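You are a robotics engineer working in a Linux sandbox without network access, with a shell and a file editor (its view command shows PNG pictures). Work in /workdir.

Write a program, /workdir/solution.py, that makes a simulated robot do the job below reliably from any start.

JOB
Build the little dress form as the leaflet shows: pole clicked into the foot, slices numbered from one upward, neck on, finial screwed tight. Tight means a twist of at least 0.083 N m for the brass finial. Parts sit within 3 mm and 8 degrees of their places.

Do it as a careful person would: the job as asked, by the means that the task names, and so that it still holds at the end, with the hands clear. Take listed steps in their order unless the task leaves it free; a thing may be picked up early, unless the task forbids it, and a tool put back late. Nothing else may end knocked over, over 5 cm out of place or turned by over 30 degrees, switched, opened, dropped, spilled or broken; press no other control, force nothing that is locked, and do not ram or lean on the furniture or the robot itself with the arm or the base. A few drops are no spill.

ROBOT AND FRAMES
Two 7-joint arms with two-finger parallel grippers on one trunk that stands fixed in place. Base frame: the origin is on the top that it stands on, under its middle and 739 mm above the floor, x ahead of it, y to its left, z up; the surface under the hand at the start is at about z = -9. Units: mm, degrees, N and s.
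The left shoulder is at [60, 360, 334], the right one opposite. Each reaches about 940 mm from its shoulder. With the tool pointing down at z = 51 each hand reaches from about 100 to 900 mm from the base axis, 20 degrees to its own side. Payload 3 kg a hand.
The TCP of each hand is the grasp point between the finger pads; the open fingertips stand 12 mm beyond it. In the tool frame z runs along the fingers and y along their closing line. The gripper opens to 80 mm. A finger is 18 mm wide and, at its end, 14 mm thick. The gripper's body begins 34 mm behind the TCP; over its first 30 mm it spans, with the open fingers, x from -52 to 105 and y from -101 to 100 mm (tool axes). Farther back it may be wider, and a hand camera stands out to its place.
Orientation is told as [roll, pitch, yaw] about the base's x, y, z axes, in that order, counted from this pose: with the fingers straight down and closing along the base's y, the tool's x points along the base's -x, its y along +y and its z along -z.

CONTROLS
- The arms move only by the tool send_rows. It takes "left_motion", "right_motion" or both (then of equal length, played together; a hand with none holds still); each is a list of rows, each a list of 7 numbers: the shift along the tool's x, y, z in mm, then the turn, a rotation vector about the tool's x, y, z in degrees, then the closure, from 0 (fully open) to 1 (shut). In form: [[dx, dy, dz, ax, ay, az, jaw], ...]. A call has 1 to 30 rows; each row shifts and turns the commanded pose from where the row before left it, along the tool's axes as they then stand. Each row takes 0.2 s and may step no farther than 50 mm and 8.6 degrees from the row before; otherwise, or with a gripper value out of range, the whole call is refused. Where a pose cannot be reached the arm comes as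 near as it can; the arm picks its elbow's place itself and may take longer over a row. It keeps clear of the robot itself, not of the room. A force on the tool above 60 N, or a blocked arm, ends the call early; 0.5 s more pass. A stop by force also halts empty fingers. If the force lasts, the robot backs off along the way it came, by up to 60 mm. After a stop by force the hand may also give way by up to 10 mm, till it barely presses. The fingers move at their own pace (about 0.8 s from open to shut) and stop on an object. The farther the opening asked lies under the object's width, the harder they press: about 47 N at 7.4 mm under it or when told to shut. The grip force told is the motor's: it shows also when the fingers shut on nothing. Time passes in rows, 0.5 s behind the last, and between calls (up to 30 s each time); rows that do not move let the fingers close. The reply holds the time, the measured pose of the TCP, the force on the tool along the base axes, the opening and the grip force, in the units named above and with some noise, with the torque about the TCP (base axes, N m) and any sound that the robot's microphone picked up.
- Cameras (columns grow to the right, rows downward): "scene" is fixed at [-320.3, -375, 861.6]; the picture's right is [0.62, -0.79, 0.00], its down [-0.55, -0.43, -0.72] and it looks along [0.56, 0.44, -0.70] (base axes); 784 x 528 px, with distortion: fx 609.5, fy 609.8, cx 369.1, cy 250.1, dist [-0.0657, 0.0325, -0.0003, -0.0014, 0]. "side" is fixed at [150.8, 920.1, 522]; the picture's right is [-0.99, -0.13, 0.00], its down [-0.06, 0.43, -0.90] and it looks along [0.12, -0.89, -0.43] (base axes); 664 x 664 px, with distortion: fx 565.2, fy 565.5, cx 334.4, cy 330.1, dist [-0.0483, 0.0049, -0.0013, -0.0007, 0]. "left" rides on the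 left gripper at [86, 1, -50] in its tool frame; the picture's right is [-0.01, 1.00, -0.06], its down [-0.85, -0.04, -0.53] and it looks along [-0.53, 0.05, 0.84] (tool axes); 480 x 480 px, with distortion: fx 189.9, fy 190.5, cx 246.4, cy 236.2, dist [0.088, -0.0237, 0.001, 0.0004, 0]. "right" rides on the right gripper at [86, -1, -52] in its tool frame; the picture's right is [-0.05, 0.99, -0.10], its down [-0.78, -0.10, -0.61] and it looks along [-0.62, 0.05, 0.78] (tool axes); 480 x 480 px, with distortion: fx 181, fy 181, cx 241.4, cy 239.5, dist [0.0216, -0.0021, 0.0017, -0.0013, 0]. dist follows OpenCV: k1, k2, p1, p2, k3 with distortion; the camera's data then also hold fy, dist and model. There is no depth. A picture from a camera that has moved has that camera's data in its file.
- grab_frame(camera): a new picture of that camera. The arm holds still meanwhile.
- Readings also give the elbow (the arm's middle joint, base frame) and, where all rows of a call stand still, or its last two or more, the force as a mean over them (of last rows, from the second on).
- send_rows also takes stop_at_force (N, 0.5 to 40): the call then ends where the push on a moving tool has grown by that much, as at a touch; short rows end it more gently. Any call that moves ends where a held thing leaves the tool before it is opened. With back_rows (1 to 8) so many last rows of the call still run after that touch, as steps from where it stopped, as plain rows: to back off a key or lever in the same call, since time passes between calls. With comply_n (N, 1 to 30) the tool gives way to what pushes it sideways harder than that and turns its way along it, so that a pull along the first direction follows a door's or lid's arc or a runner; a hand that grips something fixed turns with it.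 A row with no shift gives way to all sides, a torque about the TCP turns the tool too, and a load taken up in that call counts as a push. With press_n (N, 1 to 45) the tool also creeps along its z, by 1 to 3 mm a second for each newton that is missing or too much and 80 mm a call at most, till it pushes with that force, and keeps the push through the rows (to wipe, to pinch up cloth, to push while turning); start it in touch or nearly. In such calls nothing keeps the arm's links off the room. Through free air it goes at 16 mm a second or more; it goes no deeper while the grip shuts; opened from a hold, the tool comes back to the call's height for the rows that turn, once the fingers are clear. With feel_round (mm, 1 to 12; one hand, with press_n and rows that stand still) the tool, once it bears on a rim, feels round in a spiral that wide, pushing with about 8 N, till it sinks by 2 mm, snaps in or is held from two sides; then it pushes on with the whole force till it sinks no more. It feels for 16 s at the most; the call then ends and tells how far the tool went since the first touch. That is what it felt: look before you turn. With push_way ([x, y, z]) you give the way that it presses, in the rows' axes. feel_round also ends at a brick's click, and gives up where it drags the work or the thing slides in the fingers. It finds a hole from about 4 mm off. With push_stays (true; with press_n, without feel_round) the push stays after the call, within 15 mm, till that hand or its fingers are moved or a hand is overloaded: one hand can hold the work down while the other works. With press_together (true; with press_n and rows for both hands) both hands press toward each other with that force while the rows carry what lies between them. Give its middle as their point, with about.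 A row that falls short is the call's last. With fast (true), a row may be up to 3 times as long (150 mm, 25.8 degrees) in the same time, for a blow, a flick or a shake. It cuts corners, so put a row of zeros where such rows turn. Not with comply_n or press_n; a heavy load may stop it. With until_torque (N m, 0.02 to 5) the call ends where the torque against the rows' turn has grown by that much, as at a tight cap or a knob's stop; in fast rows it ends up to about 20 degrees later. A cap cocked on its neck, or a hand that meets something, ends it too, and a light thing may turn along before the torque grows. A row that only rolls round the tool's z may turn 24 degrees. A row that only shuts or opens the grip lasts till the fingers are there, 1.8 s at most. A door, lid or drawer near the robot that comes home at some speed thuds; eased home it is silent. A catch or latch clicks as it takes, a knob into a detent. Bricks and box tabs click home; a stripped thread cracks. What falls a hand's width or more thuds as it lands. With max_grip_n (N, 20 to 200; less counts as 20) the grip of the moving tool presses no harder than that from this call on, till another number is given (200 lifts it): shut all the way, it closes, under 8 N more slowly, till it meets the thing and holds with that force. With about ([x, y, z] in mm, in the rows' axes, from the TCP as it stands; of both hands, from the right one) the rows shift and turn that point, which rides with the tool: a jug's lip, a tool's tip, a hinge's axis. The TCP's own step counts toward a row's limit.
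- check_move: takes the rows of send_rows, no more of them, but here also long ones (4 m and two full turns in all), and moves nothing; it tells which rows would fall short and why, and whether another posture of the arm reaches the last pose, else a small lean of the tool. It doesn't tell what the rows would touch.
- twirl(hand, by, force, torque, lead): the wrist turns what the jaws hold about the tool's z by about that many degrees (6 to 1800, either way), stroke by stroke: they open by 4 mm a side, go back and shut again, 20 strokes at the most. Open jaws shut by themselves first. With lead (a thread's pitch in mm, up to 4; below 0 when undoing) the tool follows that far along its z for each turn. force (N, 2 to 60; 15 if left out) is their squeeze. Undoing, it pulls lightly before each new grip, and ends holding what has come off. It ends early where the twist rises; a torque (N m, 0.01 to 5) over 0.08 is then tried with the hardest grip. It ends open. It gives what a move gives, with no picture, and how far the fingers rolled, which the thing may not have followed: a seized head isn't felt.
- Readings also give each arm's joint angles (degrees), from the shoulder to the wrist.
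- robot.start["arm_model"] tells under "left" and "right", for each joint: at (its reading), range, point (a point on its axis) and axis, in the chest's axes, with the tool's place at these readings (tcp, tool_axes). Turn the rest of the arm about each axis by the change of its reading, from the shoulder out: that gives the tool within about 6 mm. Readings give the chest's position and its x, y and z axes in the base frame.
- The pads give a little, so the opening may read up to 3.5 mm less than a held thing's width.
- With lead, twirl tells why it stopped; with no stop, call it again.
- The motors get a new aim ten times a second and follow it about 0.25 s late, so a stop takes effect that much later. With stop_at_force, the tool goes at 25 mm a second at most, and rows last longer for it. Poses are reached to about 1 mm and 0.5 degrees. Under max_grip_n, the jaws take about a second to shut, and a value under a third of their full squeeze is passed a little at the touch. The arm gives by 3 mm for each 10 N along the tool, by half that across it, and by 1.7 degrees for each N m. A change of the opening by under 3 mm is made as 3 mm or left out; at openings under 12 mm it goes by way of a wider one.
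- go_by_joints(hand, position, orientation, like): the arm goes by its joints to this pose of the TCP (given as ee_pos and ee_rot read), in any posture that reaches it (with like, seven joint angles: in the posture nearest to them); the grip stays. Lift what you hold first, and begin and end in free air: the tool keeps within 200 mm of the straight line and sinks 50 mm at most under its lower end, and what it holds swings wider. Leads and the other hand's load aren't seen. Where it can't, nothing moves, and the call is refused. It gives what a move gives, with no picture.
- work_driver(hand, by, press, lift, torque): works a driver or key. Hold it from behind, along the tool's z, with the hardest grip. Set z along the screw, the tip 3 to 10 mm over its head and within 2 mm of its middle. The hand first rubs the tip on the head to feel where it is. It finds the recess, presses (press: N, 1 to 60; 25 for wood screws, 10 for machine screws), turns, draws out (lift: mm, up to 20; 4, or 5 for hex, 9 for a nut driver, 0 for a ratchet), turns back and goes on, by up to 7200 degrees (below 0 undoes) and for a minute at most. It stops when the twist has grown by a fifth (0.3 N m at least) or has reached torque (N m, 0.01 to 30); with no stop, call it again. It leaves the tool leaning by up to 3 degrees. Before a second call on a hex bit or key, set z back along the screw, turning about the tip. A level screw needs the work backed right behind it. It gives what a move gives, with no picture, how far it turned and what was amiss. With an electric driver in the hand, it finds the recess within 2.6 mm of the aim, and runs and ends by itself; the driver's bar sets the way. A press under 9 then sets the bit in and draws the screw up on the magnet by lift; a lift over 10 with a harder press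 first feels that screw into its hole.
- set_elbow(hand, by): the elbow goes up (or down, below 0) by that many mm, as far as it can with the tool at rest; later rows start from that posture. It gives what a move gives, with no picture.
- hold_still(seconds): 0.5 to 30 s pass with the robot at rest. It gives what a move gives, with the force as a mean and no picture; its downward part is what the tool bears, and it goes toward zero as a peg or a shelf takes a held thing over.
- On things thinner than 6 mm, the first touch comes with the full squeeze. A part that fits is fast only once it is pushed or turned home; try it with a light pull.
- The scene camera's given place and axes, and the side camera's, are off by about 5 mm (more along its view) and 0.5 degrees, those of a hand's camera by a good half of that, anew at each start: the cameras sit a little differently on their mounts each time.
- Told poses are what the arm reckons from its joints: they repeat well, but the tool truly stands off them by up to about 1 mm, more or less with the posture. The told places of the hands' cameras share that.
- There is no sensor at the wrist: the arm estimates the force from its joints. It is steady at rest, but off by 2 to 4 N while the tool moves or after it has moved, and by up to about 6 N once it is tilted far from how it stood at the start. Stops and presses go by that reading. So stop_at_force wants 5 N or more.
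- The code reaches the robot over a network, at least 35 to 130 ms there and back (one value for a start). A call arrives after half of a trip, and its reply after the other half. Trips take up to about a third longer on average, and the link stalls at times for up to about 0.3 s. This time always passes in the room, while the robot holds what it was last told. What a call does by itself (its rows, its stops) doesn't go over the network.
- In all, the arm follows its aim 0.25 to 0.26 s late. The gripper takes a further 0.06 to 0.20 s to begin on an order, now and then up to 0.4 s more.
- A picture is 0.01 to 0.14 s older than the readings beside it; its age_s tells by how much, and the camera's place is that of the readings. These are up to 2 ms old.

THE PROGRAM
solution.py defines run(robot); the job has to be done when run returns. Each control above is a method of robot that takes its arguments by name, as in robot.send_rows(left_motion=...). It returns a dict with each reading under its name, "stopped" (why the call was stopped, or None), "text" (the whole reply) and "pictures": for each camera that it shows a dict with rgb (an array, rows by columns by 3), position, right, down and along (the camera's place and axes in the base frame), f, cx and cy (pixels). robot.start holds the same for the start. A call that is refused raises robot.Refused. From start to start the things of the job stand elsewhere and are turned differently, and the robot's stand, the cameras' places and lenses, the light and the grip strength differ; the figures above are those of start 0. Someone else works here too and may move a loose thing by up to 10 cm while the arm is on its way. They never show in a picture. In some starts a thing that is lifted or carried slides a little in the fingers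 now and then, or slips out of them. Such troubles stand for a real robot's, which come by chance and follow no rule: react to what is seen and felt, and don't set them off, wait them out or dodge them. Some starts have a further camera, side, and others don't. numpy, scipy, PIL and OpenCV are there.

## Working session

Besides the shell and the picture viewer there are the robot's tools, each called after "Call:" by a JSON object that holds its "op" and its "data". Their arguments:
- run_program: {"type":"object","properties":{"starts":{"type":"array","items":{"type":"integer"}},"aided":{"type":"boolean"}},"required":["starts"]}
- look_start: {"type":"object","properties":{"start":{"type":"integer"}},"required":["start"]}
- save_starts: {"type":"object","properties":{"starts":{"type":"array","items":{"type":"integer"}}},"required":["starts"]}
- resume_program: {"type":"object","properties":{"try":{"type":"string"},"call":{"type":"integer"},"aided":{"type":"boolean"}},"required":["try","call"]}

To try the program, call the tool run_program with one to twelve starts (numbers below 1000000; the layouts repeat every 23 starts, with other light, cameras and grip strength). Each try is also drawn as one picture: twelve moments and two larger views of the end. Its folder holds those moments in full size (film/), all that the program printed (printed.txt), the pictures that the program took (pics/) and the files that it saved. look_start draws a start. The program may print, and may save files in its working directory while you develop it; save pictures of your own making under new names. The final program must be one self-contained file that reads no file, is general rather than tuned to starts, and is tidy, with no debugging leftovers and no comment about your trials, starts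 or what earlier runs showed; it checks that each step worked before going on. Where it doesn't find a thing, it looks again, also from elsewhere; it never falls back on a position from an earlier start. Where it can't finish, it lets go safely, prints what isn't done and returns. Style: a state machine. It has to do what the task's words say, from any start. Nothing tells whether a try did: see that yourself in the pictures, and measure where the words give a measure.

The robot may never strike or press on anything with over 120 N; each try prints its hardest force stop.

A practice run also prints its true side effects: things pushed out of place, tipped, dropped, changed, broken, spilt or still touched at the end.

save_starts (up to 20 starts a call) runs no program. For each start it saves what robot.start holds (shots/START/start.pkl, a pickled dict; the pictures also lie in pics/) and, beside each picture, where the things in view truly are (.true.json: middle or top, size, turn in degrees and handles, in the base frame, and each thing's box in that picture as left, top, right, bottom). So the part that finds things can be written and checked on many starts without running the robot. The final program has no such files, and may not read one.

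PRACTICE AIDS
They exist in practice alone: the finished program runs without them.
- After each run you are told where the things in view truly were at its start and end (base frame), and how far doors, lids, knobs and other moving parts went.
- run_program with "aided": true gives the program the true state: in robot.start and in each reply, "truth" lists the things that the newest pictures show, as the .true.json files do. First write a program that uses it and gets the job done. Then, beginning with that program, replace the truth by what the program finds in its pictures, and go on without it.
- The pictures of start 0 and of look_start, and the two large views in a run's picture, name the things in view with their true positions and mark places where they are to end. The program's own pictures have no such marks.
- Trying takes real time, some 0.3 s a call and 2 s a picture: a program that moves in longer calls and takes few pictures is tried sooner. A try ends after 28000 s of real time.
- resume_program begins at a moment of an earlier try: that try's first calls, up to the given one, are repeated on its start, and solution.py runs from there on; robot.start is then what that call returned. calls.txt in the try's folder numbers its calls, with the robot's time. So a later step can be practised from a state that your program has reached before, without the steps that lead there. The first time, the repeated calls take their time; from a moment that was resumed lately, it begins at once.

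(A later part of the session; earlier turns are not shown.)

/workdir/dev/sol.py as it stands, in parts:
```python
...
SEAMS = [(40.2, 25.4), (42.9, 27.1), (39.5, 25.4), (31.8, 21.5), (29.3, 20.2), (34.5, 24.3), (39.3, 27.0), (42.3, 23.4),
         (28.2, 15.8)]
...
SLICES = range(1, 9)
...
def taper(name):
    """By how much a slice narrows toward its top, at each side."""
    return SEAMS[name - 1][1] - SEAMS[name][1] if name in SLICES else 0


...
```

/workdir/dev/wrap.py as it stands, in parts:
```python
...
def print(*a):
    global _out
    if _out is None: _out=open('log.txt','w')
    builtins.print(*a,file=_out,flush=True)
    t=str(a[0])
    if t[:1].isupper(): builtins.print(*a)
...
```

Call:
{"op": "run_program", "data": {"starts": [1156,1159,1161,1163], "aided": true}}

```text
start 1156: the program ran to its end; ended at 2026 s after 893 calls; force stops 0; side effects: form slice7 on the floor; picture: runs/094_start1156/film.png
truly, at the start (base frame, mm): iron foot middle [285.0, -44.0, 24.0], turned 6.0 degrees; number one slice middle [168.0, -106.0, 4.0], turned 135.0 degrees; number two slice middle [183.0, 235.0, 3.0], turned 114.0 degrees; number three slice middle [180.0, -271.0, 4.0], turned -145.0 degrees; number four slice middle [441.0, 144.0, 4.0], turned 68.0 degrees; number five slice middle [426.0, 287.0, 4.0], turned -80.0 degrees; number six slice middle [328.0, 190.0, 4.0], turned -165.0 degrees; number seven slice middle [306.0, -177.0, 4.0], turned -150.0 degrees; number eight slice middle [392.0, -282.0, 4.0], turned -172.0 degrees; wooden neck middle [237.0, 116.0, 5.0], turned 178.0 degrees; flat pole middle [373.0, -117.0, 84.0], turned 82.0 degrees; brass finial middle [234.0, 314.0, 11.0], turned 73.0 degrees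; leaflet middle [561.0, -38.0, 124.0], turned -98.0 degrees; blue work board middle [299.0, -3.0, 5.0], turned -98.0 degrees
truly, at the end (base frame, mm): iron foot middle [284.0, -44.0, 24.0], turned 6.0 degrees; number one slice middle [284.0, -44.0, 58.0], turned -172.0 degrees; number two slice middle [285.0, -44.0, 73.0], turned -174.0 degrees; number three slice middle [285.0, -44.0, 88.0], turned -173.0 degrees; number four slice middle [285.0, -45.0, 103.0], turned 7.0 degrees; number five slice middle [285.0, -44.0, 118.0], turned 8.0 degrees; number six slice middle [285.0, -44.0, 133.0], turned -174.0 degrees; number seven slice middle [118.0, 325.0, -732.0], turned -75.0 degrees; number eight slice middle [392.0, -282.0, 4.0], turned -172.0 degrees; wooden neck middle [237.0, 116.0, 5.0], turned 178.0 degrees; flat pole middle [284.0, -44.0, 114.0], turned -174.0 degrees; brass finial middle [234.0, 314.0, 11.0], turned 73.0 degrees
Dropped 1 on form 100
LINE_UP: dropped
Dropped 2 on 7 20
LINE_UP: dropped
FETCH: slice 3 did not come up
Dropped 3 on form 81
LINE_UP: dropped
Dropped 4 on form 94
LINE_UP: dropped
Dropped 5 on holder 27
LINE_UP: dropped
Dropped 6 on form 54
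LINE_UP: dropped
Dropped 7 on form 46
LINE_UP: dropped
SURVEY: slice 7 is neither in its place nor to be seen elsewhere
SURVEY: slice 7 is neither in its place nor to be seen elsewhere
SURVEY: slice 7 is neither in its place nor to be seen elsewhere
SURVEY: slice 7 is neither in its place nor to be seen elsewhere
SURVEY: slice 7 is neither in its place nor to be seen elsewhere
SURVEY: slice 7 is neither in its place nor to be seen elsewhere
SURVEY: slice 7 is neither in its place nor to be seen elsewhere
SURVEY: slice 7 is neither in its place nor to be seen elsewhere
SURVEY: slice 7 is neither in its place nor to be seen elsewhere
SURVEY: slice 7 is neither in its place nor to be seen elsewhere
Not done: slice 7, slice 8, the neck, the finial

start 1159: the program ran to its end; ended at 2057 s after 1010 calls; force stops 0; side effects: none; picture: runs/094_start1159/film.png
truly, at the start (base frame, mm): iron foot middle [382.0, -170.0, 26.0], turned -93.0 degrees; number one slice middle [446.0, 27.0, 6.0], turned 91.0 degrees; number two slice middle [265.0, -166.0, 6.0], turned 117.0 degrees; number three slice middle [229.0, 67.0, 6.0], turned 104.0 degrees; number four slice middle [383.0, 218.0, 1.0], turned -24.0 degrees; number five slice middle [381.0, -287.0, 6.0], turned -14.0 degrees; number six slice middle [369.0, -36.0, 6.0], turned -115.0 degrees; number seven slice middle [406.0, -413.0, 6.0], turned -3.0 degrees; number eight slice middle [559.0, -432.0, 5.0], turned 19.0 degrees; wooden neck middle [453.0, 104.0, 7.0], turned 129.0 degrees; flat pole middle [476.0, -249.0, 86.0], turned -86.0 degrees; brass finial middle [281.0, 173.0, 11.0], turned -40.0 degrees; leaflet middle [636.0, -98.0, 126.0], turned -84.0 degrees; blue work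 board middle [375.0, -156.0, 8.0], turned -84.0 degrees
truly, at the end (base frame, mm): iron foot middle [383.0, -170.0, 26.0], turned -93.0 degrees; number one slice middle [383.0, -170.0, 61.0], turned 85.0 degrees; number two slice middle [382.0, -170.0, 76.0], turned -92.0 degrees; number three slice middle [382.0, -170.0, 91.0], turned -92.0 degrees; number four slice middle [383.0, -170.0, 106.0], turned -93.0 degrees; number five slice middle [382.0, -171.0, 120.0], turned 88.0 degrees; number six slice middle [382.0, -170.0, 136.0], turned 88.0 degrees; number seven slice middle [382.0, -170.0, 151.0], turned -93.0 degrees; number eight slice middle [476.0, -172.0, 6.0], turned 36.0 degrees; wooden neck middle [453.0, 104.0, 7.0], turned 129.0 degrees; flat pole middle [383.0, -170.0, 116.0], turned -93.0 degrees; brass finial middle [232.0, 193.0, 7.0], turned -10.0 degrees
truly, parts that move: brown carton right top flap turns from 90 (shut) to 0 (open) degrees: -0 at the start, -0 to -0 on the way, -0 at the end
Dropped 1 on holder 27
LINE_UP: dropped
Dropped 2 on holder 24
LINE_UP: dropped
SET_DOWN: the left arm was stopped on its way: stopped (left hand): the held thing left the tool; the commanded pose is now the measured one
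Dropped 3 on 4 28
LINE_UP: dropped
Dropped 4 on holder 30
LINE_UP: dropped
Dropped 5 on form 102
LINE_UP: dropped
Dropped 6 on form 91
LINE_UP: dropped
FETCH: no clear way for the right arm
Dropped 7 on 8 21
LINE_UP: dropped
Dropped 8 on form 94
LINE_UP: dropped
FETCH: slice 8 did not come up
FETCH: slice 8 did not come up
FETCH: slice 8 did not come up
FETCH: slice 8 did not come up
FETCH: slice 8 did not come up
FETCH: slice 8 did not come up
FETCH: slice 8 did not come up
FETCH: slice 8 did not come up
FETCH: slice 8 did not come up
FETCH: slice 8 did not come up
Not done: slice 8, the neck, the finial

start 1161: the program ran to its end; ended at 1227 s after 584 calls; force stops 0; side effects: none; picture: runs/094_start1161/film.png
truly, at the start (base frame, mm): iron foot middle [343.0, -45.0, 27.0], turned -171.0 degrees; number one slice middle [334.0, 76.0, 6.0], turned 137.0 degrees; number two slice middle [204.0, 91.0, 6.0], turned -121.0 degrees; number three slice middle [196.0, -92.0, 4.0], turned -113.0 degrees; number four slice middle [396.0, 290.0, 6.0], turned -101.0 degrees; number five slice middle [450.0, -6.0, 6.0], turned -115.0 degrees; number six slice middle [383.0, -226.0, 6.0], turned 121.0 degrees; number seven slice middle [523.0, -337.0, 6.0], turned -112.0 degrees; number eight slice middle [276.0, -320.0, 6.0], turned 44.0 degrees; wooden neck middle [454.0, 175.0, 7.0], turned 111.0 degrees; flat pole middle [462.0, -162.0, 91.0], turned 95.0 degrees; brass finial middle [412.0, 183.0, 13.0], turned 108.0 degrees; leaflet middle [622.0, -43.0, 125.0], turned -84.0 degrees; blue work board middle [358.0, -62.0, 8.0], turned -85.0 degrees
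truly, at the end (base frame, mm): iron foot middle [343.0, -45.0, 27.0], turned -171.0 degrees; number one slice middle [343.0, -45.0, 64.0], turned 9.0 degrees; number two slice middle [344.0, -45.0, 80.0], turned -172.0 degrees; number three slice middle [343.0, -46.0, 96.0], turned -172.0 degrees; number four slice middle [343.0, -45.0, 112.0], turned 8.0 degrees; number five slice middle [89.0, 107.0, 0.0], turned -81.0 degrees; number six slice middle [382.0, -226.0, 6.0], turned 121.0 degrees; number seven slice middle [523.0, -337.0, 6.0], turned -112.0 degrees; number eight slice middle [276.0, -320.0, 6.0], turned 44.0 degrees; wooden neck middle [454.0, 175.0, 7.0], turned 111.0 degrees; flat pole middle [343.0, -45.0, 123.0], turned -172.0 degrees; brass finial middle [412.0, 183.0, 13.0], turned 108.0 degrees
Dropped 1 on holder 34
LINE_UP: dropped
Dropped 2 on form 84
LINE_UP: dropped
LINE_UP: the left arm was stopped on its way: stopped (left hand): the held thing left the tool; the commanded pose is now the measured one
Dropped 4 on holder 27
LINE_UP: dropped
Dropped 5 on form 45
LINE_UP: dropped
SET_DOWN: no clear way for the left arm
SET_DOWN: no clear way for the left arm
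SET_DOWN: no clear way for the left arm
SET_DOWN: no clear way for the left arm
SET_DOWN: no clear way for the left arm
SET_DOWN: no clear way for the left arm
SET_DOWN: no clear way for the left arm
SET_DOWN: no clear way for the left arm
SET_DOWN: no clear way for the left arm
Not done: slice 5, slice 6, slice 7, slice 8, the neck, the finial

start 1163: the program ran to its end; ended at 2564 s after 1368 calls; force stops 0; side effects: none; picture: runs/094_start1163/film.png
truly, at the start (base frame, mm): iron foot middle [289.0, 6.0, 32.0], turned -179.0 degrees; number one slice middle [376.0, -186.0, 11.0], turned -156.0 degrees; number two slice middle [370.0, 328.0, 11.0], turned 165.0 degrees; number three slice middle [162.0, -4.0, 11.0], turned 179.0 degrees; number four slice middle [447.0, 188.0, 11.0], turned -167.0 degrees; number five slice middle [226.0, 352.0, 11.0], turned 132.0 degrees; number six slice middle [165.0, -146.0, 11.0], turned -124.0 degrees; number seven slice middle [320.0, 178.0, 11.0], turned 100.0 degrees; number eight slice middle [400.0, -312.0, 11.0], turned 73.0 degrees; wooden neck middle [300.0, 277.0, 12.0], turned 12.0 degrees; flat pole middle [393.0, -96.0, 96.0], turned 81.0 degrees; brass finial middle [463.0, 338.0, 18.0], turned -42.0 degrees; leaflet middle [592.0, 19.0, 130.0], turned -98.0 degrees; blue work board middle [316.0, 27.0, 13.0], turned -99.0 degrees
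truly, at the end (base frame, mm): iron foot middle [289.0, 6.0, 32.0], turned -179.0 degrees; number one slice middle [289.0, 5.0, 69.0], turned 2.0 degrees; number two slice middle [290.0, 6.0, 85.0], turned -178.0 degrees; number three slice middle [289.0, 6.0, 101.0], turned -178.0 degrees; number four slice middle [289.0, 5.0, 117.0], turned -178.0 degrees; number five slice middle [290.0, 6.0, 132.0], turned -176.0 degrees; number six slice middle [289.0, 6.0, 148.0], turned -178.0 degrees; number seven slice middle [289.0, 6.0, 164.0], turned -178.0 degrees; number eight slice middle [289.0, 5.0, 180.0], turned 1.0 degrees; wooden neck middle [290.0, 6.0, 197.0], turned 0.0 degrees; flat pole middle [289.0, 6.0, 128.0], turned -178.0 degrees; brass finial middle [220.0, -1.0, 18.0], turned -30.0 degrees
Dropped 1 on form 60
LINE_UP: dropped
FETCH: slice 2 is not where it was
Dropped 2 on form 73
LINE_UP: dropped
FETCH: slice 2 did not come up
FETCH: slice 2 did not come up
FETCH: slice 2 did not come up
FETCH: slice 2 did not come up
FETCH: slice 2 did not come up
FETCH: slice 2 did not come up
FETCH: slice 2 did not come up
SET_DOWN: the left arm was stopped on its way: stopped (left hand): the held thing left the tool; the commanded pose is now the measured one
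FETCH: slice 3 did not come up
FETCH: slice 3 did not come up
FETCH: slice 3 did not come up
Dropped 3 on holder 31
LINE_UP: dropped
Dropped 4 on holder 29
LINE_UP: dropped
Dropped 5 on 7 35
LINE_UP: dropped
Dropped 6 on form 91
LINE_UP: dropped
Dropped 7 on form 105
LINE_UP: dropped
Dropped 8 on holder 31
LINE_UP: dropped
SET_DOWN: the right arm was stopped on its way: stopped (right hand): the held thing left the tool; the commanded pose is now the measured one
Dropped neck on holder 15
LINE_UP: dropped
Dropped finial on form 67
LINE_UP: dropped
DRAG: no hand can get at the finial
DRAG: no hand can get at the finial
DRAG: no hand can get at the finial
DRAG: no hand can get at the finial
DRAG: no hand can get at the finial
DRAG: no hand can get at the finial
DRAG: no hand can get at the finial
DRAG: no hand can get at the finial
DRAG: no hand can get at the finial
DRAG: no hand can get at the finial
Not done: the finial
```

```bash
cd /workdir && cp dev/keep/final_w15a.py solution.py && n=$(grep -n "Dropped 8" runs/094_start1159/log.txt | cut -d: -f1) && tail -n +$n runs/094_start1159/log.txt | cut -c1-190 | head -70; echo; n=$(grep -n "Dropped 5" runs/094_start1161/log.txt | cut -d: -f1) && tail -n +$n runs/094_start1161/log.txt | cut -c1-220 | head -60
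```

```text
Dropped 8 on form 94
LINE_UP: dropped
recover 8 call 802 pic 213 t 1650.1
survey 8 call 805 pic 213 t 1654.4
   slice 8 [0.93 0.81 0.95]
   guess neck [232.43 193.24   3.52] [0.39, 0.4]
   guess finial [232.08 192.83   7.48] [0.85, 0.61]
   guess neck [452.65 103.97   7.08] [0.93, 0.7]
   eyes [array([ 4.17,  1.03, -2.67]), array([-1.65,  0.01,  2.58])] scale 1.002 cpu 14 {}
   err mean [-0.26  0.04  0.68] max [0.47 0.26 1.36]
fetch 8 call 828 pic 223 t 1690.9
   recognise 8 0.87
   reads [0.08 0.78 0.08 0.75 0.05 0.88 0.11 0.92] 1.0
   ! 836 send_rows ['stopped in row 3 (left hand): the held thing left the tool; the commanded pose is now the ']
   held left [ -6.39   0.1  -20.91] [ -0.1 -27.2   0.1] w 36.1 tool [ 492.2 -153.8   36.9] [ 0.  26.9 21.5]
FETCH: slice 8 did not come up
recover 8 call 836 pic 224 t 1720.7
   recognise 8 0.87
   reads [0.11 0.8  0.12 0.76 0.09 0.89 0.15 0.93] 1.0
fetch 8 call 840 pic 225 t 1725.2
   recognise 8 0.81
   reads [0.33 0.8  0.33 0.77 0.3  0.89 0.36 0.92] 1.0
   ! 849 send_rows ['stopped in row 3 (left hand): the held thing left the tool; the commanded pose is now the ']
   held left [-12.09  -0.14 -15.72] [  0.2   0.2 179.8] w 35.5 tool [ 464.6 -164.8   35.6] [  -0.3   -0.2 -158.2]
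FETCH: slice 8 did not come up
recover 8 call 849 pic 226 t 1744.5
   recognise 8 0.82
   reads [0.34 0.8  0.34 0.76 0.31 0.88 0.37 0.91] 1.0
fetch 8 call 853 pic 227 t 1749.0
   recognise 8 0.79
   reads [0.26 0.83 0.27 0.79 0.25 0.93 0.3  0.96] 1.0
   ! 863 send_rows ['stopped in row 4 (right hand): the held thing left the tool; the commanded pose is now the']
   held right [  2.3    0.04 -16.96] [  6.3 -16.7 -20.6] w 37.2 tool [ 478.6 -159.8   37.8] [-0.1 18.  42.2]
FETCH: slice 8 did not come up
recover 8 call 863 pic 228 t 1768.3
survey 8 call 866 pic 228 t 1772.9
   slice 6 [0.88 0.51 0.85]
   slice 8 [0.91 0.79 0.92]
   guess neck [230.93 191.14  -3.68] [0.35, 0.41]
   guess finial [231.94 192.83   7.48] [0.81, 0.62]
   guess neck [452.48 103.64   7.54] [0.96, 0.73]
   eyes [array([ 3.75,  0.75, -2.48]), array([-1.61, -0.01,  2.58])] scale 1.002 cpu 14 {}
   err mean [-0.4  -0.16  0.71] max [0.59 0.3  1.42]
fetch 8 call 889 pic 238 t 1810.9
   recognise 8 0.83
   reads [0.32 0.75 0.33 0.73 0.3  0.84 0.36 0.86] 1.0
   ! 898 send_rows ['stopped in row 3 (left hand): the held thing left the tool; the commanded pose is now the ']
   held left [ -0.39   0.1  -14.72] [   0.2    0.1 -179.8] w 37.1 tool [ 473.2 -162.4   36.2] [   0.2   -0.3 -142.9]
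FETCH: slice 8 did not come up
recover 8 call 898 pic 239 t 1839.9
   recognise 8 0.82
   reads [0.33 0.76 0.34 0.73 0.31 0.84 0.38 0.86] 1.0
fetch 8 call 902 pic 240 t 1844.2
   recognise 8 0.84
   reads [0.19 0.78 0.18 0.75 0.16 0.87 0.22 0.9 ] 1.0
   ! 912 send_rows ['stopped in row 4 (right hand): the held thing left the tool; the commanded pose is now the']
   held right [  4.14   0.38 -16.14] [ -0.  -26.9   0.2] w 36.1 tool [ 477.3 -160.7   39. ] [ 0.  27.2 37.1]
FETCH: slice 8 did not come up
recover 8 call 912 pic 241 t 1862.5
   recognise 8 0.82
   reads [0.23 0.82 0.24 0.78 0.22 0.9  0.28 0.93] 1.0
fetch 8 call 916 pic 242 t 1867.1
   recognise 8 0.82
   reads [0.33 0.76 0.34 0.73 0.31 0.84 0.37 0.86] 1.0
   ! 926 send_rows ['stopped in row 3 (left hand): the held thing left the tool; the commanded pose is now the ']
   held left [  0.25  -0.2  -14.05] [   0.2   -0.  -179.9] w 38.4 tool [ 473.2 -163.3   35.1] [   0.2   -0.5 -143. ]
FETCH: slice 8 did not come up
recover 8 call 926 pic 243 t 1885.0
   recognise 8 0.83
   reads [0.34 0.76 0.34 0.73 0.31 0.84 0.37 0.86] 1.0

Dropped 5 on form 45
LINE_UP: dropped
recover 5 call 407 pic 105 t 829.4
survey 5 call 410 pic 105 t 833.3
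   slice 1 [0.88 0.59 0.31]
   slice 7 [0.92 0.95 0.99]
   slice 6 [0.9  0.9  0.96]
   slice 8 [0.86 0.85 0.98]
   guess 5 [71.43 94.25 -0.53] [0.34, 0.98]
   guess neck [413.01 186.69   4.54] [0.32, 0.38]
   guess finial [412.17 183.07  12.77] [0.82, 0.6]
   guess neck [453.6  175.26   6.46] [0.92, 0.64]
   mounted 5 [0.17, 0.13] None
   eyes [array([ 1.24,  2.05, -0.42]), array([-2.51, -0.82,  3.23])] scale 1.062 cpu 19 {5: 179}
   err mean [ 0.08  0.06 -0.63] max [0.49 0.51 1.12]
fetch 5 call 433 pic 115 t 869.0
   recognise 5 0.92
   ! 441 send_rows ['stopped in row 4 (left hand): the force on the tool changed by as much as was asked; the c']
   load 1 0.7 [ 1.29  0.94 -0.39]
   load 2 0.71 [ 1.29  1.17 -0.4 ]
   load 3 0.69 [ 1.11  0.39 -0.28]
   held left [ 1.29  1.17 -0.4 ] [176.3  26.7  -6. ] w 50.8 tool [ 67.4 110.3  65.5] [  0.4 -26.3 -72.9]
line_up 5 call 445 pic 117 t 909.4
   held left [ 1.29  1.17 -0.4 ] [176.3  26.7  -6. ] w 50.8 tool [ 67.4 110.3  65.5] [  0.4 -26.3 -72.9]
   hover off [-289.1   153.36 -160.43] form [343.41 -45.47  -1.86] 8.6 [[343.0, -45.0, 27.0], -171.0]
set_down 5 call 445 pic 117 t 909.4
   !refused 447 go_by_joints it found no way there; nothing moved
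   !refused 448 go_by_joints it found no way there; nothing moved
   !refused 449 go_by_joints it found no way there; nothing moved
   !refused 450 go_by_joints it found no way there; nothing moved
   !refused 451 go_by_joints it found no way there; nothing moved
   !refused 452 go_by_joints it found no way there; nothing moved
   !refused 453 go_by_joints it found no way there; nothing moved
   !refused 454 go_by_joints it found no way there; nothing moved
SET_DOWN: no clear way for the left arm
recover 5 call 454 pic 117 t 940.8
line_up 5 call 456 pic 117 t 954.1
   held left [ 1.29  1.17 -0.4 ] [176.3  26.7  -6. ] w 50.8 tool [ 93.9  99.  135.3] [  0.4 -26.3 -73. ]
   hover off [-262.6   142.06  -90.63] form [343.41 -45.47  -1.86] 8.6 [[343.0, -45.0, 27.0], -171.0]
set_down 5 call 456 pic 117 t 954.1
   !refused 457 go_by_joints it found no way there; nothing moved
   !refused 458 go_by_joints it found no way there; nothing moved
   !refused 459 go_by_joints it found no way there; nothing moved
   !refused 460 go_by_joints it found no way there; nothing moved
   !refused 461 go_by_joints it found no way there; nothing moved
   !refused 462 go_by_joints it found no way there; nothing moved
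   !refused 463 go_by_joints it found no way there; nothing moved
   !refused 464 go_by_joints it found no way there; nothing moved
SET_DOWN: no clear way for the left arm
recover 5 call 464 pic 117 t 954.1
set_down 5 call 466 pic 117 t 970.0
   !refused 467 go_by_joints it found no way there; nothing moved
   !refused 468 go_by_joints it found no way there; nothing moved
   !refused 469 go_by_joints it found no way there; nothing moved
   !refused 470 go_by_joints it found no way there; nothing moved
   !refused 471 go_by_joints it found no way there; nothing moved
   !refused 472 go_by_joints it found no way there; nothing moved
   !refused 473 go_by_joints it found no way there; nothing moved
   !refused 474 go_by_joints it found no way there; nothing moved
SET_DOWN: no clear way for the left arm
```

```bash
cd /workdir && cat src/55_grips.py; sed -n 78,175p dev/vt.py
```

```text
# ---------------------------------------------------------------- choosing grips

class Hold(Enum):
    SIDES = auto()  # across the part
    SNUG = auto()   # across it, with the fingers barely open because there is little room beside it
    LOW = auto()    # across a slice's bottom edge, which needs room under it
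    WALL = auto()   # with one fingertip's corner in a slice's hole and the other on its end


def taper(name):
    """By how much a slice narrows toward its top, at each side."""
    return SEAMS[name - 1][1] - SEAMS[name][1] if name in SLICES else 0


def cross_grips(name, low):
    if name in SLICES:
        height, skews, shifts = (2.7, span(10, 10), span(21, 3)) if low else (7.5, span(30, 10), span(12, 12))
        ways = [((shift, 0, height), side + skew, abs(skew) / 2 + abs(shift) / 3)
                for side, skew, shift in product((0, 180), skews, shifts)]
    elif name == "pole":
        ways = [((0, 0, 136 - lower), turn, turn % 180 / 15 + lower / 9)
                for turn in range(0, 360, 90) for lower in range(0, 97, 12)]
    else:
        ways = [((0, 0, 7.5), turn, 0) for turn in range(0, 360, 15)]
    for (point, turn, cost), pitch in product(ways, span(162, 9)):
        pads = tool_pose(point, (0, 0, turn)) @ pose(angles=(0, pitch, 0))
        cost += np.interp(pitch, [-162, -135, -60, 0, 60, 153, 162], [140, 90, 24, 0, 10, 70, 100])
        yield pads, 2 * np.abs((SHAPES[name].outline - point) @ pads[:3, 1]).max(), cost


def wall_grips(name):
    narrowing = SEAMS[name][0] < SEAMS[name - 1][0]
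    for flip, end, side, pitch in product((0, 180), (0, 180), (90, -90), np.outer((1, -1), np.arange(18, 46, 4.5)).flat):
        roll = 12 if narrowing != bool(flip) else 7
        width = (SHAPES[name].outline[:, 0].max() - HOLE[0]) / np.cos(np.radians(roll))
        rim = pose(SLICE_HEIGHT / 2 * UP, (flip, 0, end)) @ pose((HOLE[0], 0, SLICE_HEIGHT / 2), (0, roll, 0))
        corner = tool_pose((width / 2, 0, -2.5), (0, 0, side)) @ pose((-3.2 / np.tan(np.radians(2 * pitch)), 0, 0), (0, pitch, 0))
        yield rim @ corner @ pose((9 * np.sign(pitch), 0, -6)), width, abs(pitch - 27) / 9


@cache
def grips(name, hold):
    """Ways to hold a part: the pads' poses in its frame, its widths between them, and how awkward each way is."""
    ways = wall_grips(name) if hold is Hold.WALL else cross_grips(name, hold is Hold.LOW)
    return [np.array(column) for column in zip(*ways)]


def finger_dip(room, tools, opening, rim=3.0):
    """How far the fingers at each tool pose would come below a hair's breadth over the floor."""
    fingers = np.vstack([finger_balls(opening), finger_balls(opening - 14)])
    middles = apply_each(tools, fingers[:, :3])
    return (room.floor(middles, rim) + 1.3 + fingers[:, 3] - middles[..., 2]).max(1).clip(min=0)


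def reaches_under(body, tools):
    """Whether at each tool pose both fingertips come lower than a slice's underside, near its middle."""
    tips = body.local(apply_each(tools, corners(span(9, 3), [-body.breadth / 2, body.breadth / 2], [12])))
    return ((tips[..., 2] < -2) & (np.abs(tips[..., 0]) < 13)).reshape(len(tools), -1, 2).any(1).all(1)


def way_down(tool):
    """The tool's poses from free air down to a grip."""
    lifted = moved(tool, (0, 0, 32))
    return [lifted @ pose((0, 0, -30)), lifted, tool]


class Grip(NamedTuple):
    arm: Arm
    hold: Hold
    pads: np.ndarray  # in the part's frame
    opening: float
    q: np.ndarray  # the posture in free air over the part
    direct: bool   # whether the part can go straight onto the form with it

    def tool(self, body):
        tool = body.T @ self.pads @ PAD
        return moved(tool, (0, 0, finger_dip(self.arm.room, tool[None], self.opening)[0]))


def mount_ways(arm, form, held):
    """For each way round that a held part fits the form: the tool's poses to look from, at the entry, and at depth."""
    entry = SOCKET if held.name == "pole" else TIP
    depth = 3 if held.name == "finial" else min(26 + held.T[2, 3] - tilt_of(held.T) / 4,
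                                                 (entry - SEATS[held.name] - 1) * form.scale)
    aside = held.shape.outline[:, 0].max() + 24
    ways = []
    for turn in range(0, 360, 30 if held.name == "finial" else 180):
        tool = form.T @ pose((0, 0, entry * form.scale), (0, 0, turn)) @ inv(held.T)
        back = tool[:3, :3] @ arm.eye.mount[:3, 3] * [-1, -1, 0]
        ways.append([moved(tool, aside * back / norm(back) + [0, 0, 14]), tool, moved(tool, (0, 0, -depth))])
    return ways


def strain(gaps, costs):
    """What it costs to take ways with these clearances."""
    return np.where(gaps > 3, costs + np.maximum(8 - gaps, 0) / 2, np.inf)


def mount_costs(arm, form, loads, opening):
    """How awkward it is to put a part on the form, for each way that the hand may hold it."""
    fitting = [can_mount(held) for held in loads]
    if not any(fitting):
        return np.inf
    ways = np.array([mount_ways(arm, form, held) for held in loads])
    _, gaps, costs = arm.postures(ways.reshape(-1, 3, 4, 4), opening=opening, other_q=arm.other.park_q)
    return np.where(fitting, strain(gaps, costs).reshape(len(loads), -1).min(1), np.inf)


def by_wall(held):
    return held.name in SLICES and abs(held.T[1, 0]) > 0.85


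def can_mount(held):
    """A slice's hole must be free, and the finial has to be turned, so it must lie along the tool."""
    return not by_wall(held) and held.T[2, 2] < -np.cos(np.radians(4 if held.name == "finial" else 75))


def choose_grip(arms, room, body, hold, shunned=()):
    """The handiest grip on a part, if possible one with which it can go straight onto the form; None if there is none."""
    pads, widths, costs = grips(body.name, hold)
    skip = [body.name] if hold is Hold.WALL else []
    pads = pads.copy()
    pads[:, :3, 3] *= body.scale
    if hold in (Hold.SIDES, Hold.SNUG) and body.outline[:, 2].min() > room.board[2, 3] + 10:
        pads[:, :3, 3] += 2.5 * body.T[2, :3]  # the fingertips stay clear of the thing that it lies on
    widths = widths * body.scale
    openings = widths.round(1) + 5 if hold in (Hold.WALL, Hold.SNUG) else np.minimum(np.ceil(widths / 4 + 3) * 4, 80)
    tools = body.T @ pads @ PAD
    slants = np.degrees(np.arccos(-tools[:, 2, 2].clip(-1, 1)))
    costs = costs + slants / 12 + sum(8 * (np.abs(pads - grip.pads)[:, :3, :3].max((1, 2)) < 0.3) for grip in shunned)
    if hold is Hold.WALL:
        costs += 3 * (room.floor(tools[:, :3, 3]) < body.T[2, 3] - 3)  # an end that overhangs may tip away
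    usable = (slants < 50) & (np.abs(tools[:, 2, 1]) < 0.4) & (widths < 74)
    batches = []
    for opening in np.unique(openings[usable]):
        which = np.flatnonzero(usable & (openings == opening))
        dips = finger_dip(room, tools[which], opening, rim=5.5 if hold is Hold.LOW else 3)
        tools[which, 2, 3] += dips
        costs[which] += dips ** 2 / 3
        deep = reaches_under(body, tools[which]) if hold is Hold.LOW else dips < (1 if skip else 6.5)
        for arm in arms:
            clear = which[deep & (arm.hand_gaps(tools[which], opening, skip) > 3)]
            clear = clear[np.argsort(costs[clear])]
            batches += [(costs[clear[k]] + arm.reluctance(body), arm, opening, clear[k:k + 16]) for k in range(0, len(clear), 16)]
    best, least = None, np.inf
    for bound, arm, opening, which in sorted(batches, key=lambda batch: batch[0]):
        if bound > least - 2:
            break
        q, gaps, swivels = arm.postures([way_down(tool) for tool in tools[which]], opening=opening, skip=skip,
                                        other_q=arm.other.park_q)
        totals = arm.reluctance(body) + costs[which] + strain(gaps, swivels)
        fair = totals < least
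        if fair.any():
            loads = [body.at(inv(tool) @ body.T) for tool in tools[which[fair]]]
            onward = np.full(len(which), np.inf)
            onward[fair] = mount_costs(arm, room.things["form"], loads, opening)
            totals += np.minimum(onward, 20)
            k = totals.argmin()
            if totals[k] < least:
                best, least = Grip(arm, hold, pads[which[k]], opening, q[k, 0], np.isfinite(onward[k])), totals[k]
    return best


def cheapest(arm, ways, costs, opening, skip=(), other_q=None):
    """Of ways that are each worth a cost, the best that an arm can take: its cost, its number and its first posture."""
    order, best = np.argsort(costs), (np.inf, None, None)
    order = order[arm.hand_gaps(np.array(ways)[order, -1], opening, skip) > 3]
    for which in np.split(order, range(24, len(order), 24)):
        if not len(which) or costs[which[0]] > best[0] - 2:
            break
        q, gaps, swivels = arm.postures([ways[k] for k in which], opening=opening, skip=skip, other_q=other_q)
        totals = np.take(costs, which) + strain(gaps, swivels)
        if totals.min() < best[0]:
            best = totals.min(), which[totals.argmin()], q[totals.argmin(), 0]
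    return best


def way_out(room, body):
    """The shift that takes a part farthest into the open, without running it into anything or making it roll."""
    shifts = disc(50, 0, 24)
    space = room.gaps(body.middle + shifts[:, None] + 140 * UP, np.zeros(1))
    squeeze = [room.gaps(body.outline + share * shifts[:, None], np.zeros(1), [body.name]) for share in (0.3, 0.65, 1)]
    inward = shifts @ (room.board[:3, 3] - body.middle) / 1000
    return shifts[np.argmax(space + inward + 7 * np.minimum(squeeze, 1).sum(0) + (shifts @ body.T[:3, 2]) ** 2 / 20)]


def choose_drag(arms, room, body):
    """How shut fingertips on a part's top can draw it into the open: the arm, its first posture, and the tool's poses."""
    shift, ways, costs = way_out(room, body), [], []
    for ahead in (0, 0.15, 0.3):
        plumb = body.middle + ahead * shift + np.outer(span(50, 0.5), UP)
        for top, pitch, yaw in product(plumb[body.gap(plumb) < -4][-1:] + 4 * UP, span(48, 16), range(0, 360, 20)):
            tool = tool_pose(top, (0, pitch, yaw)) @ pose((9 * np.sign(pitch), 0, -12))
            ways.append([*way_down(tool), moved(tool, shift)])
            costs.append(abs(pitch) / 16 + 5 * ahead)
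    choices = [(*cheapest(arm, ways, costs, 0, [body.name], arm.other.park_q), arm) for arm in arms]
    _, k, q, arm = min(choices, key=lambda choice: choice[0])
    if k is None or body.middle[2] > room.board[2, 3] + 45:
        raise Trouble(f"no hand can get at {title(body.name)}")
    return arm, q, ways[k]


def resting_places(arm, room, ledge):
    """Poses from which the hand's load could go straight onto the form, each with a cost. On a ledge, half a slice overhangs."""
    if arm.held.name == "pole":
        return [(room.things["holder"].T @ pose(4 * UP, (0, 0, turn)), 0) for turn in (0, 180)]
    if ledge:
        depth, length = BOARD[:2] * room.scale - 5
        places = [pose(spot) for spot in corners([depth, -depth], span(length - 30, 30), [0])]
        places += [pose(spot, (0, 0, 90)) for spot in corners(span(depth - 25, 20), [length, -length], [0])]
    else:
        places = [pose(spot) for spot in corners(span(80, 40), span(270, 45), [0])]
    places = room.board @ places
    spots = places[:, :3, 3]
    space = np.min([body.gap(spots + 8 * UP) for body in room.things.values()], 0)
    cramp = np.maximum(130 - room.gaps(spots[:, None] + 140 * UP, np.zeros(1)), 0)
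    cramp += 3 * np.maximum(75 - space, 0) + norm(spots - arm.T[:3, 3], axis=1) / 5 + 1000 * (space < 48)
    handy = (k for k in np.argsort(cramp)
             if (grip := choose_grip((arm, arm.other), room, arm.held.at(places[k]), Hold.LOW if ledge else Hold.SIDES))
             and grip.direct)
    return [(places[k] @ pose(angles=(0, 0, turn)), cramp[k] / 10)
            for k in islice(handy, 8) for turn in range(0, 360, 180 if ledge else 45)]


def choose_rest(arm, room, ledge):
    """Where the hand can lay its load down as upright as may be: the tool's pose, and a posture over it.

    A slice that is held the wrong way up is let go on its edge, leaning so that it topples onto its underside;
    the neck and the finial are turned over by way of their sides. Failing that, a part is laid down as it hangs.
    """
    held, opening = arm.held, arm.release
    slant = np.degrees(np.arccos(-held.T[2, 2].clip(-1, 1)))
    over = [60, 70] if held.name in SLICES else [95, 105] * int(slant > 130)
    leans = [lean for lean in (0, 15, 28, 38, 48, *over) if lean <= slant] + [slant] * int(slant > 70)
    tools, costs = [], []
    for (place, cost), lean in product(resting_places(arm, room, ledge), leans[:1] if held.name == "pole" else leans):
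        axis = np.cross(UP, (place @ inv(held.T))[:3, 2])
        body = held.at(place.copy())
        body.T[:3, :3] = Rotation.from_rotvec(lean * axis / max(norm(axis), 1e-9), degrees=True).as_matrix() @ place[:3, :3]
        tool = moved(body.T, (place[2, 3] - body.outline[:, 2].min()) * UP) @ inv(held.T)
        for drop in (0, 8, 16, 26, 38, 52, 70) if tilt_of(tool) > 40 else (0,):
            tools.append(moved(tool, drop * UP))
            costs.append(cost + lean / 2 + 50 * (lean == slant > 70) + drop / 2 + turn_between(arm.T, tool) / 60)
    tools = [moved(tool, dip * UP) for tool, dip in zip(tools, finger_dip(room, np.array(tools), opening))]
    _, k, q = cheapest(arm, [way_down(tool) for tool in tools], costs, opening)
    if k is None and ledge:
        return choose_rest(arm, room, False)
    if k is None:
        raise Trouble(f"no place to lay {title(held.name)} down")
    return tools[k], q


def title(name):
    return f"slice {name}" if name in SLICES else f"the {name}"


    for a in (L,R): link.readings[a.side+'_joint angles']=a.park_q
    return link,room,L,R,T
def why(arm,q,opening):
    m,r,l=arm.chain.cover(q,arm.hand(opening)); mv=l>=2; out=[]
    for b in arm.room.stand+arm.room.around+list(arm.room.things.values()):
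        g=b.gap(m[:,mv],(r+8*(l<6))[mv]); i=np.unravel_index(g.argmin(),g.shape); out.append((round(g.min()),b.name,int(l[mv][i[1]]),m[:,mv][i].round().tolist()))
    th,sz,tl=arm.other.chain.cover(arm.other.park_q[None],HAND_ROUGH)
    ap=cdist(m.reshape(-1,3),th[0]).reshape(len(q),len(r),-1)-r[:,None]-sz; i=np.unravel_index(ap.argmin(),ap.shape); out.append((round(ap.min()-10),'other',int(l[i[1]]),int(tl[i[2]])))
    far,near=l>=5,l<=1; own=norm(m[:,far,None]-m[:,None,near],axis=-1)-r[far,None]-r[near]; out.append((round(own.min()-10),'own'))
    return sorted(out,key=lambda x:x[0])[:2]
def unpack(r):
    r=dict(r); r['pictures']={k:{**p,'rgb':cv2.imdecode(p['rgb'],1)} for k,p in r.get('pictures',{}).items()}
    return r
def read_log(run):
    """list of pictures: dict(state, part, view, snap (state at its start), after (next state's snap), truth, call)"""
    import glob
    f=open(glob.glob(f'/workdir/runs/{run}/log.pkl')[0],'rb'); out=[]; rd={}; n=0; pend=[]
    while True:
        try: name,kw,r=pickle.load(f)
        except Exception: break
        if name=='start': st=unpack(r); rd.update(r); continue
        if name=='state':
            for p in pend: p['after']=r
            pend=[]; state,snap=kw,r; continue
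        n+=1
        if isinstance(r,str): continue
        if name!='grab_frame': rd.update(r); continue
        side=kw['camera']; out.append(dict(state=state,part=ORDER[min(snap['count'],10)],snap=snap,after=snap,raw=r,side=side,width=rd[side+'_width'],call=n,start=st,k=len(pend),truth={key_(t['name']):t for t in r.get('truth',[])})); pend.append(out[-1])
    return out
def view_of(p,eye=None):
    if eye is None:
        eye=eyes_of(p['start'])[p['side']]; i=p['side']=='right'; eye.error=p['after']['eyes'][i].copy(); eye.cast=p['after']['casts'][i]
    return View(unpack(p['raw'])['pictures'][p['side']],eye,p['width'])
def thing_of(snap,k):
    T,sc=snap['things'][k]; return Body(k,form_shape(snap['count']) if k=='form' else SHAPES[k],T.copy(),sc)
def held_of(snap): return Body(snap['held'][0],SHAPES[snap['held'][0]],snap['held'][1].copy(),snap['scale'])
def hs(b):
    H=DOWN@b.T; return np.r_[H[:3,3],Rotation.from_matrix(H[:3,:3]).as_euler('xyz',degrees=True)].round(1)
exec(open('/workdir/dev/calls.py').read())
def tours(run):
    """list of surveys: list of picture records"""
    P=[p for p in read_log(run) if p['state']=='survey']; out=[]
    for p in P:
        if p['k']==0: out.append([])
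        out[-1].append(p)
    return out
def tour_views(S,after=False):
    eyes=eyes_of(S[0]['start']); sn=S[0]['after' if after else 'snap']
    for i,s in enumerate(('left','right')): eyes[s].error=sn['eyes'][i].copy(); eyes[s].cast=sn['casts'][i]
    T={}
    for p in S: T.update(p['truth'])
    return [view_of(p,eyes[p['side']]) for p in S],T
def new_room(): return Room([np.array([60,360,334.]),np.array([60,-360,334.])])
exec(open('/workdir/dev/state.py').read())
def clean_pics(run):
    import glob,json
    out=[]
    for f in sorted(glob.glob(f'/workdir/runs/{run}/pics/*.json')):
        p=json.load(open(f)); p['rgb']=cv2.imread(f[:-4]+'png')[...,::-1].copy(); n,s=f.split('/')[-1][:-5].split('_'); out.append((int(n),s,p))
    return [o for o in out if o[0]>0]
def clean_views(run,a=0,b=10,eyes=None):
    st=pickle.load(open(f"/workdir/shots/{run.split('start')[1]}/start.pkl",'rb')); eyes=eyes or eyes_of(st)
    return [View(p,eyes[s],80) for n,s,p in clean_pics(run)[a:b]]
```

```bash
cd /workdir && n=$(grep -n "^fetch 8" runs/094_start1159/log.txt | head -1 | cut -d: -f1) && tail -n +$n runs/094_start1159/log.txt | cut -c1-190 | head -14; cat dev/calls.py dev/state.py; ./py <<'E'
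print([(k,taper(k)) for k in SLICES]); print(SEAMS)
E
n=$(grep -n "Dropped 2" runs/094_start1163/log.txt | cut -d: -f1) && tail -n +$n runs/094_start1163/log.txt | grep "held\|FETCH\|slice 2\|guess 2\|set_down" | cut -c1-150 | head -44
```

```text
fetch 8 call 765 pic 201 t 1574.9
survey 8 call 765 pic 201 t 1574.9
   slice 8 [0.73 0.72 0.67]
   guess neck [236.74 189.75   7.22] [0.35, 0.37]
   guess finial [231.95 192.57   7.18] [0.83, 0.68]
   guess neck [452.65 103.82   6.37] [0.94, 0.67]
   eyes [array([ 3.84,  0.59, -2.19]), array([-1.56, -0.19,  2.84])] scale 1.001 cpu 14 {8: 5}
   err mean [-0.08 -0.18  0.17] max [0.52 0.41 0.65]
fetch 8 call 788 pic 211 t 1612.7
   recognise 8 0.76
   reads [0.26 0.83 0.27 0.79 0.24 0.92 0.3  0.95] 1.0
   load 1 0.8 [-9.18  0.22 -9.7 ]
   held right [-9.18  0.22 -9.7 ] [0.5 0.6 0.1] w 45.2 tool [ 569.4 -427.4   68.9] [ 0.8  5.1 19.7]
   ! 802 send_rows ['heard: thud']
def calls_of(run):
    f=open(f'/workdir/runs/{run}/log.pkl','rb'); out=[None]; st=('?',dict(arm='right',count=0))
    while True:
        try: name,kw,r=pickle.load(f)
        except Exception: break
        if name=='start': out[0]=(name,kw,r,None); continue
        if name=='state': st=(kw,r); continue
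        out.append((name,kw,r,st))
    return out
def show_calls(run,a,b):
    C=calls_of(run)
    for i in range(a,min(b+1,len(C))):
        name,kw,r,st=C[i]; s=st[1]['arm'] if 'hand' not in kw else kw['hand']
        for k in kw:
            if k.endswith('_motion'): s=k[:-7]
        if isinstance(r,str): print(i,name,'REFUSED',r[:80]); continue
        if name=='grab_frame': print(i,st[0],'pic',kw); continue
        m=kw.get(s+'_motion'); o={k:v for k,v in kw.items() if not k.endswith('_motion') and k not in('like','position','orientation','hand')}
        print(i,st[0],name[:6],s[0],(len(m),np.sum(m,0)[:6].round(1).tolist(),round(m[-1][6],2)) if m else '',o or '',r[s+'_ee_pos'],r[s+'_ee_rot'],'F',r[s+'_wrist_force'],'Tz',r[s+'_wrist_torque'][2],'w',r[s+'_width'],(r['stopped'] or '')[:30],r.get('heard',''),'t',r['clock'])
def builder_at(run,call):
    C=calls_of(run); B=Builder(Fake(unpack(C[0][2]))); sn=C[call][3][1]
    for c in C[1:call]:
        if not isinstance(c[2],str) and c[0]!='grab_frame': B.link.readings.update(c[2])
    B.room.furnish(sn['board'],sn['scale']); B.count=sn['count']
    B.room.things={k:thing_of(sn,k) for k in sn['things'] if not isinstance(k,tuple)}
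    B.arm=B.arms[sn['arm']=='right']
    if sn['held']: B.arm.held=held_of(sn)
    return B
[(1, -1.7000000000000028), (2, 1.7000000000000028), (3, 3.8999999999999986), (4, 1.3000000000000007), (5, -4.100000000000001), (6, -2.6999999999999993), (7, 3.6000000000000014), (8, 7.599999999999998)]
[(40.2, 25.4), (42.9, 27.1), (39.5, 25.4), (31.8, 21.5), (29.3, 20.2), (34.5, 24.3), (39.3, 27.0), (42.3, 23.4), (28.2, 15.8)]
   slice 2 [0.86 0.81 0.81]
   ! 195 send_rows ['stopped in row 3 (left hand): the held thing left the tool; the commanded pose is now the ']
   held left [ 12.04  26.08 -26.12] [ 27.5 -10.4 -95.6] w 27.0 tool [329.9  70.5  53.6] [14.5 44.2 87. ]
FETCH: slice 2 did not come up
   ! 209 send_rows ['stopped in row 3 (left hand): the held thing left the tool; the commanded pose is now the ']
   held left [  9.61  24.68 -28.16] [-18.4  11.5  86.1] w 25.9 tool [275.7  81.9  50.7] [  13.1   -1.2 -103.1]
FETCH: slice 2 did not come up
   slice 2 [0.77 0.77 0.67]
   ! 244 send_rows ['stopped in row 3 (right hand): the held thing left the tool; the commanded pose is now the']
   held right [ 12.57 -25.13 -26.85] [ 27.2  10.6 -84.7] w 27.0 tool [272.4  82.9  53.1] [-20.4  44.1  62.9]
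FETCH: slice 2 did not come up
   ! 257 send_rows ['stopped in row 3 (right hand): the held thing left the tool; the commanded pose is now the']
   held right [ 11.79 -24.88 -26.73] [ 27.2  10.7 -84.7] w 27.3 tool [270.9  78.3  53.2] [-15.1  43.9  76.3]
FETCH: slice 2 did not come up
   ! 270 send_rows ['stopped in row 3 (right hand): the held thing left the tool; the commanded pose is now the']
   held right [ -7.48  25.83 -27.54] [18.5 11.7 93.9] w 25.9 tool [269.7  75.1  55.4] [ 12.3 -36.3 -97.1]
FETCH: slice 2 did not come up
   ! 285 send_rows ['stopped in row 3 (right hand): the held thing left the tool; the commanded pose is now the']
   held right [ 11.03 -24.65 -27.48] [-18.8 -11.2  93.7] w 24.8 tool [330.2  71.4  50.9] [-15.4  -2.  -91.8]
FETCH: slice 2 did not come up
   slice 2 [0.81 0.8  0.83]
   ! 322 send_rows ['stopped in row 3 (left hand): the held thing left the tool; the commanded pose is now the ']
   held left [ -9.33  25.52 -28.7 ] [-18.4 -11.1 -86.1] w 25.9 tool [332.9  70.8  49.5] [12.1  3.  82.8]
FETCH: slice 2 did not come up
   held left [ 12.02  27.04 -22.68] [ 32.4   5.4 -89.1] w 31.1 tool [341.9  89.9  88.8] [15.  46.7 90.1]
   held left [ 12.02  27.04 -22.68] [ 32.4   5.4 -89.1] w 31.1 tool [341.9  89.9  88.8] [15.  46.7 90.1]
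set_down 2 call 337 pic 88 t 631.6
   ! 338 go_by_joints ['stopped (left hand): the held thing left the tool; the commanded pose is now the measured ']
SET_DOWN: the left arm was stopped on its way: stopped (left hand): the held thing left the tool; the commanded pose is now the measured one
   slice 2 [0.8  0.84 0.89]
   held right [  4.52   0.18 -12.87] [  -0.1   35.6 -180. ] w 56.4 tool [326.4 120.6  85.8] [ -7.2  24.4 133.2]
   held right [  5.14   0.14 -12.98] [   0.2   36.  -179.9] w 56.4 tool [285.8   5.7 243. ] [   0.3   35.9 -178.5]
   ! 394 send_rows ['stopped in row 4 (right hand): the held thing left the tool; the commanded pose is now the']
   held right [-11.13  -0.29 -17.07] [   0.1    8.9 -179.9] w 41.6 tool [146.6  -5.2  47.1] [  1.5  16.8 179. ]
FETCH: slice 3 did not come up
   ! 407 send_rows ['stopped in row 4 (right hand): the held thing left the tool; the commanded pose is now the']
   held right [-12.73  -2.23 -14.83] [0.1 0.1 9.8] w 42.7 tool [178.2  -6.3  45.5] [ -0.3  -0.2 -12.5]
FETCH: slice 3 did not come up
   ! 419 send_rows ['stopped in row 4 (right hand): the held thing left the tool; the commanded pose is now the']
   held right [-10.06   0.08 -18.25] [  0.  -17.9   0.1] w 43.2 tool [175.3  -6.5  43.3] [  0.3   9.8 -12.1]
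FETCH: slice 3 did not come up
   held right [-16.27   0.2   -9.61] [   0.1    0.1 -179.8] w 51.8 tool [140.4   1.2  71.9] [  0.    7.8 167.9]
   held left [ 2.2   0.16 -7.71] [ -0.4  44.9 179.3] w 52.4 tool [370.9 -80.1  90. ] [  1.   19.7 -10.9]
   held left [ 2.11  0.16 -7.69] [ -0.5  44.9 179.3] w 52.4 tool [292.6   5.5 237.3] [ 0.3 44.7  1.8]
```

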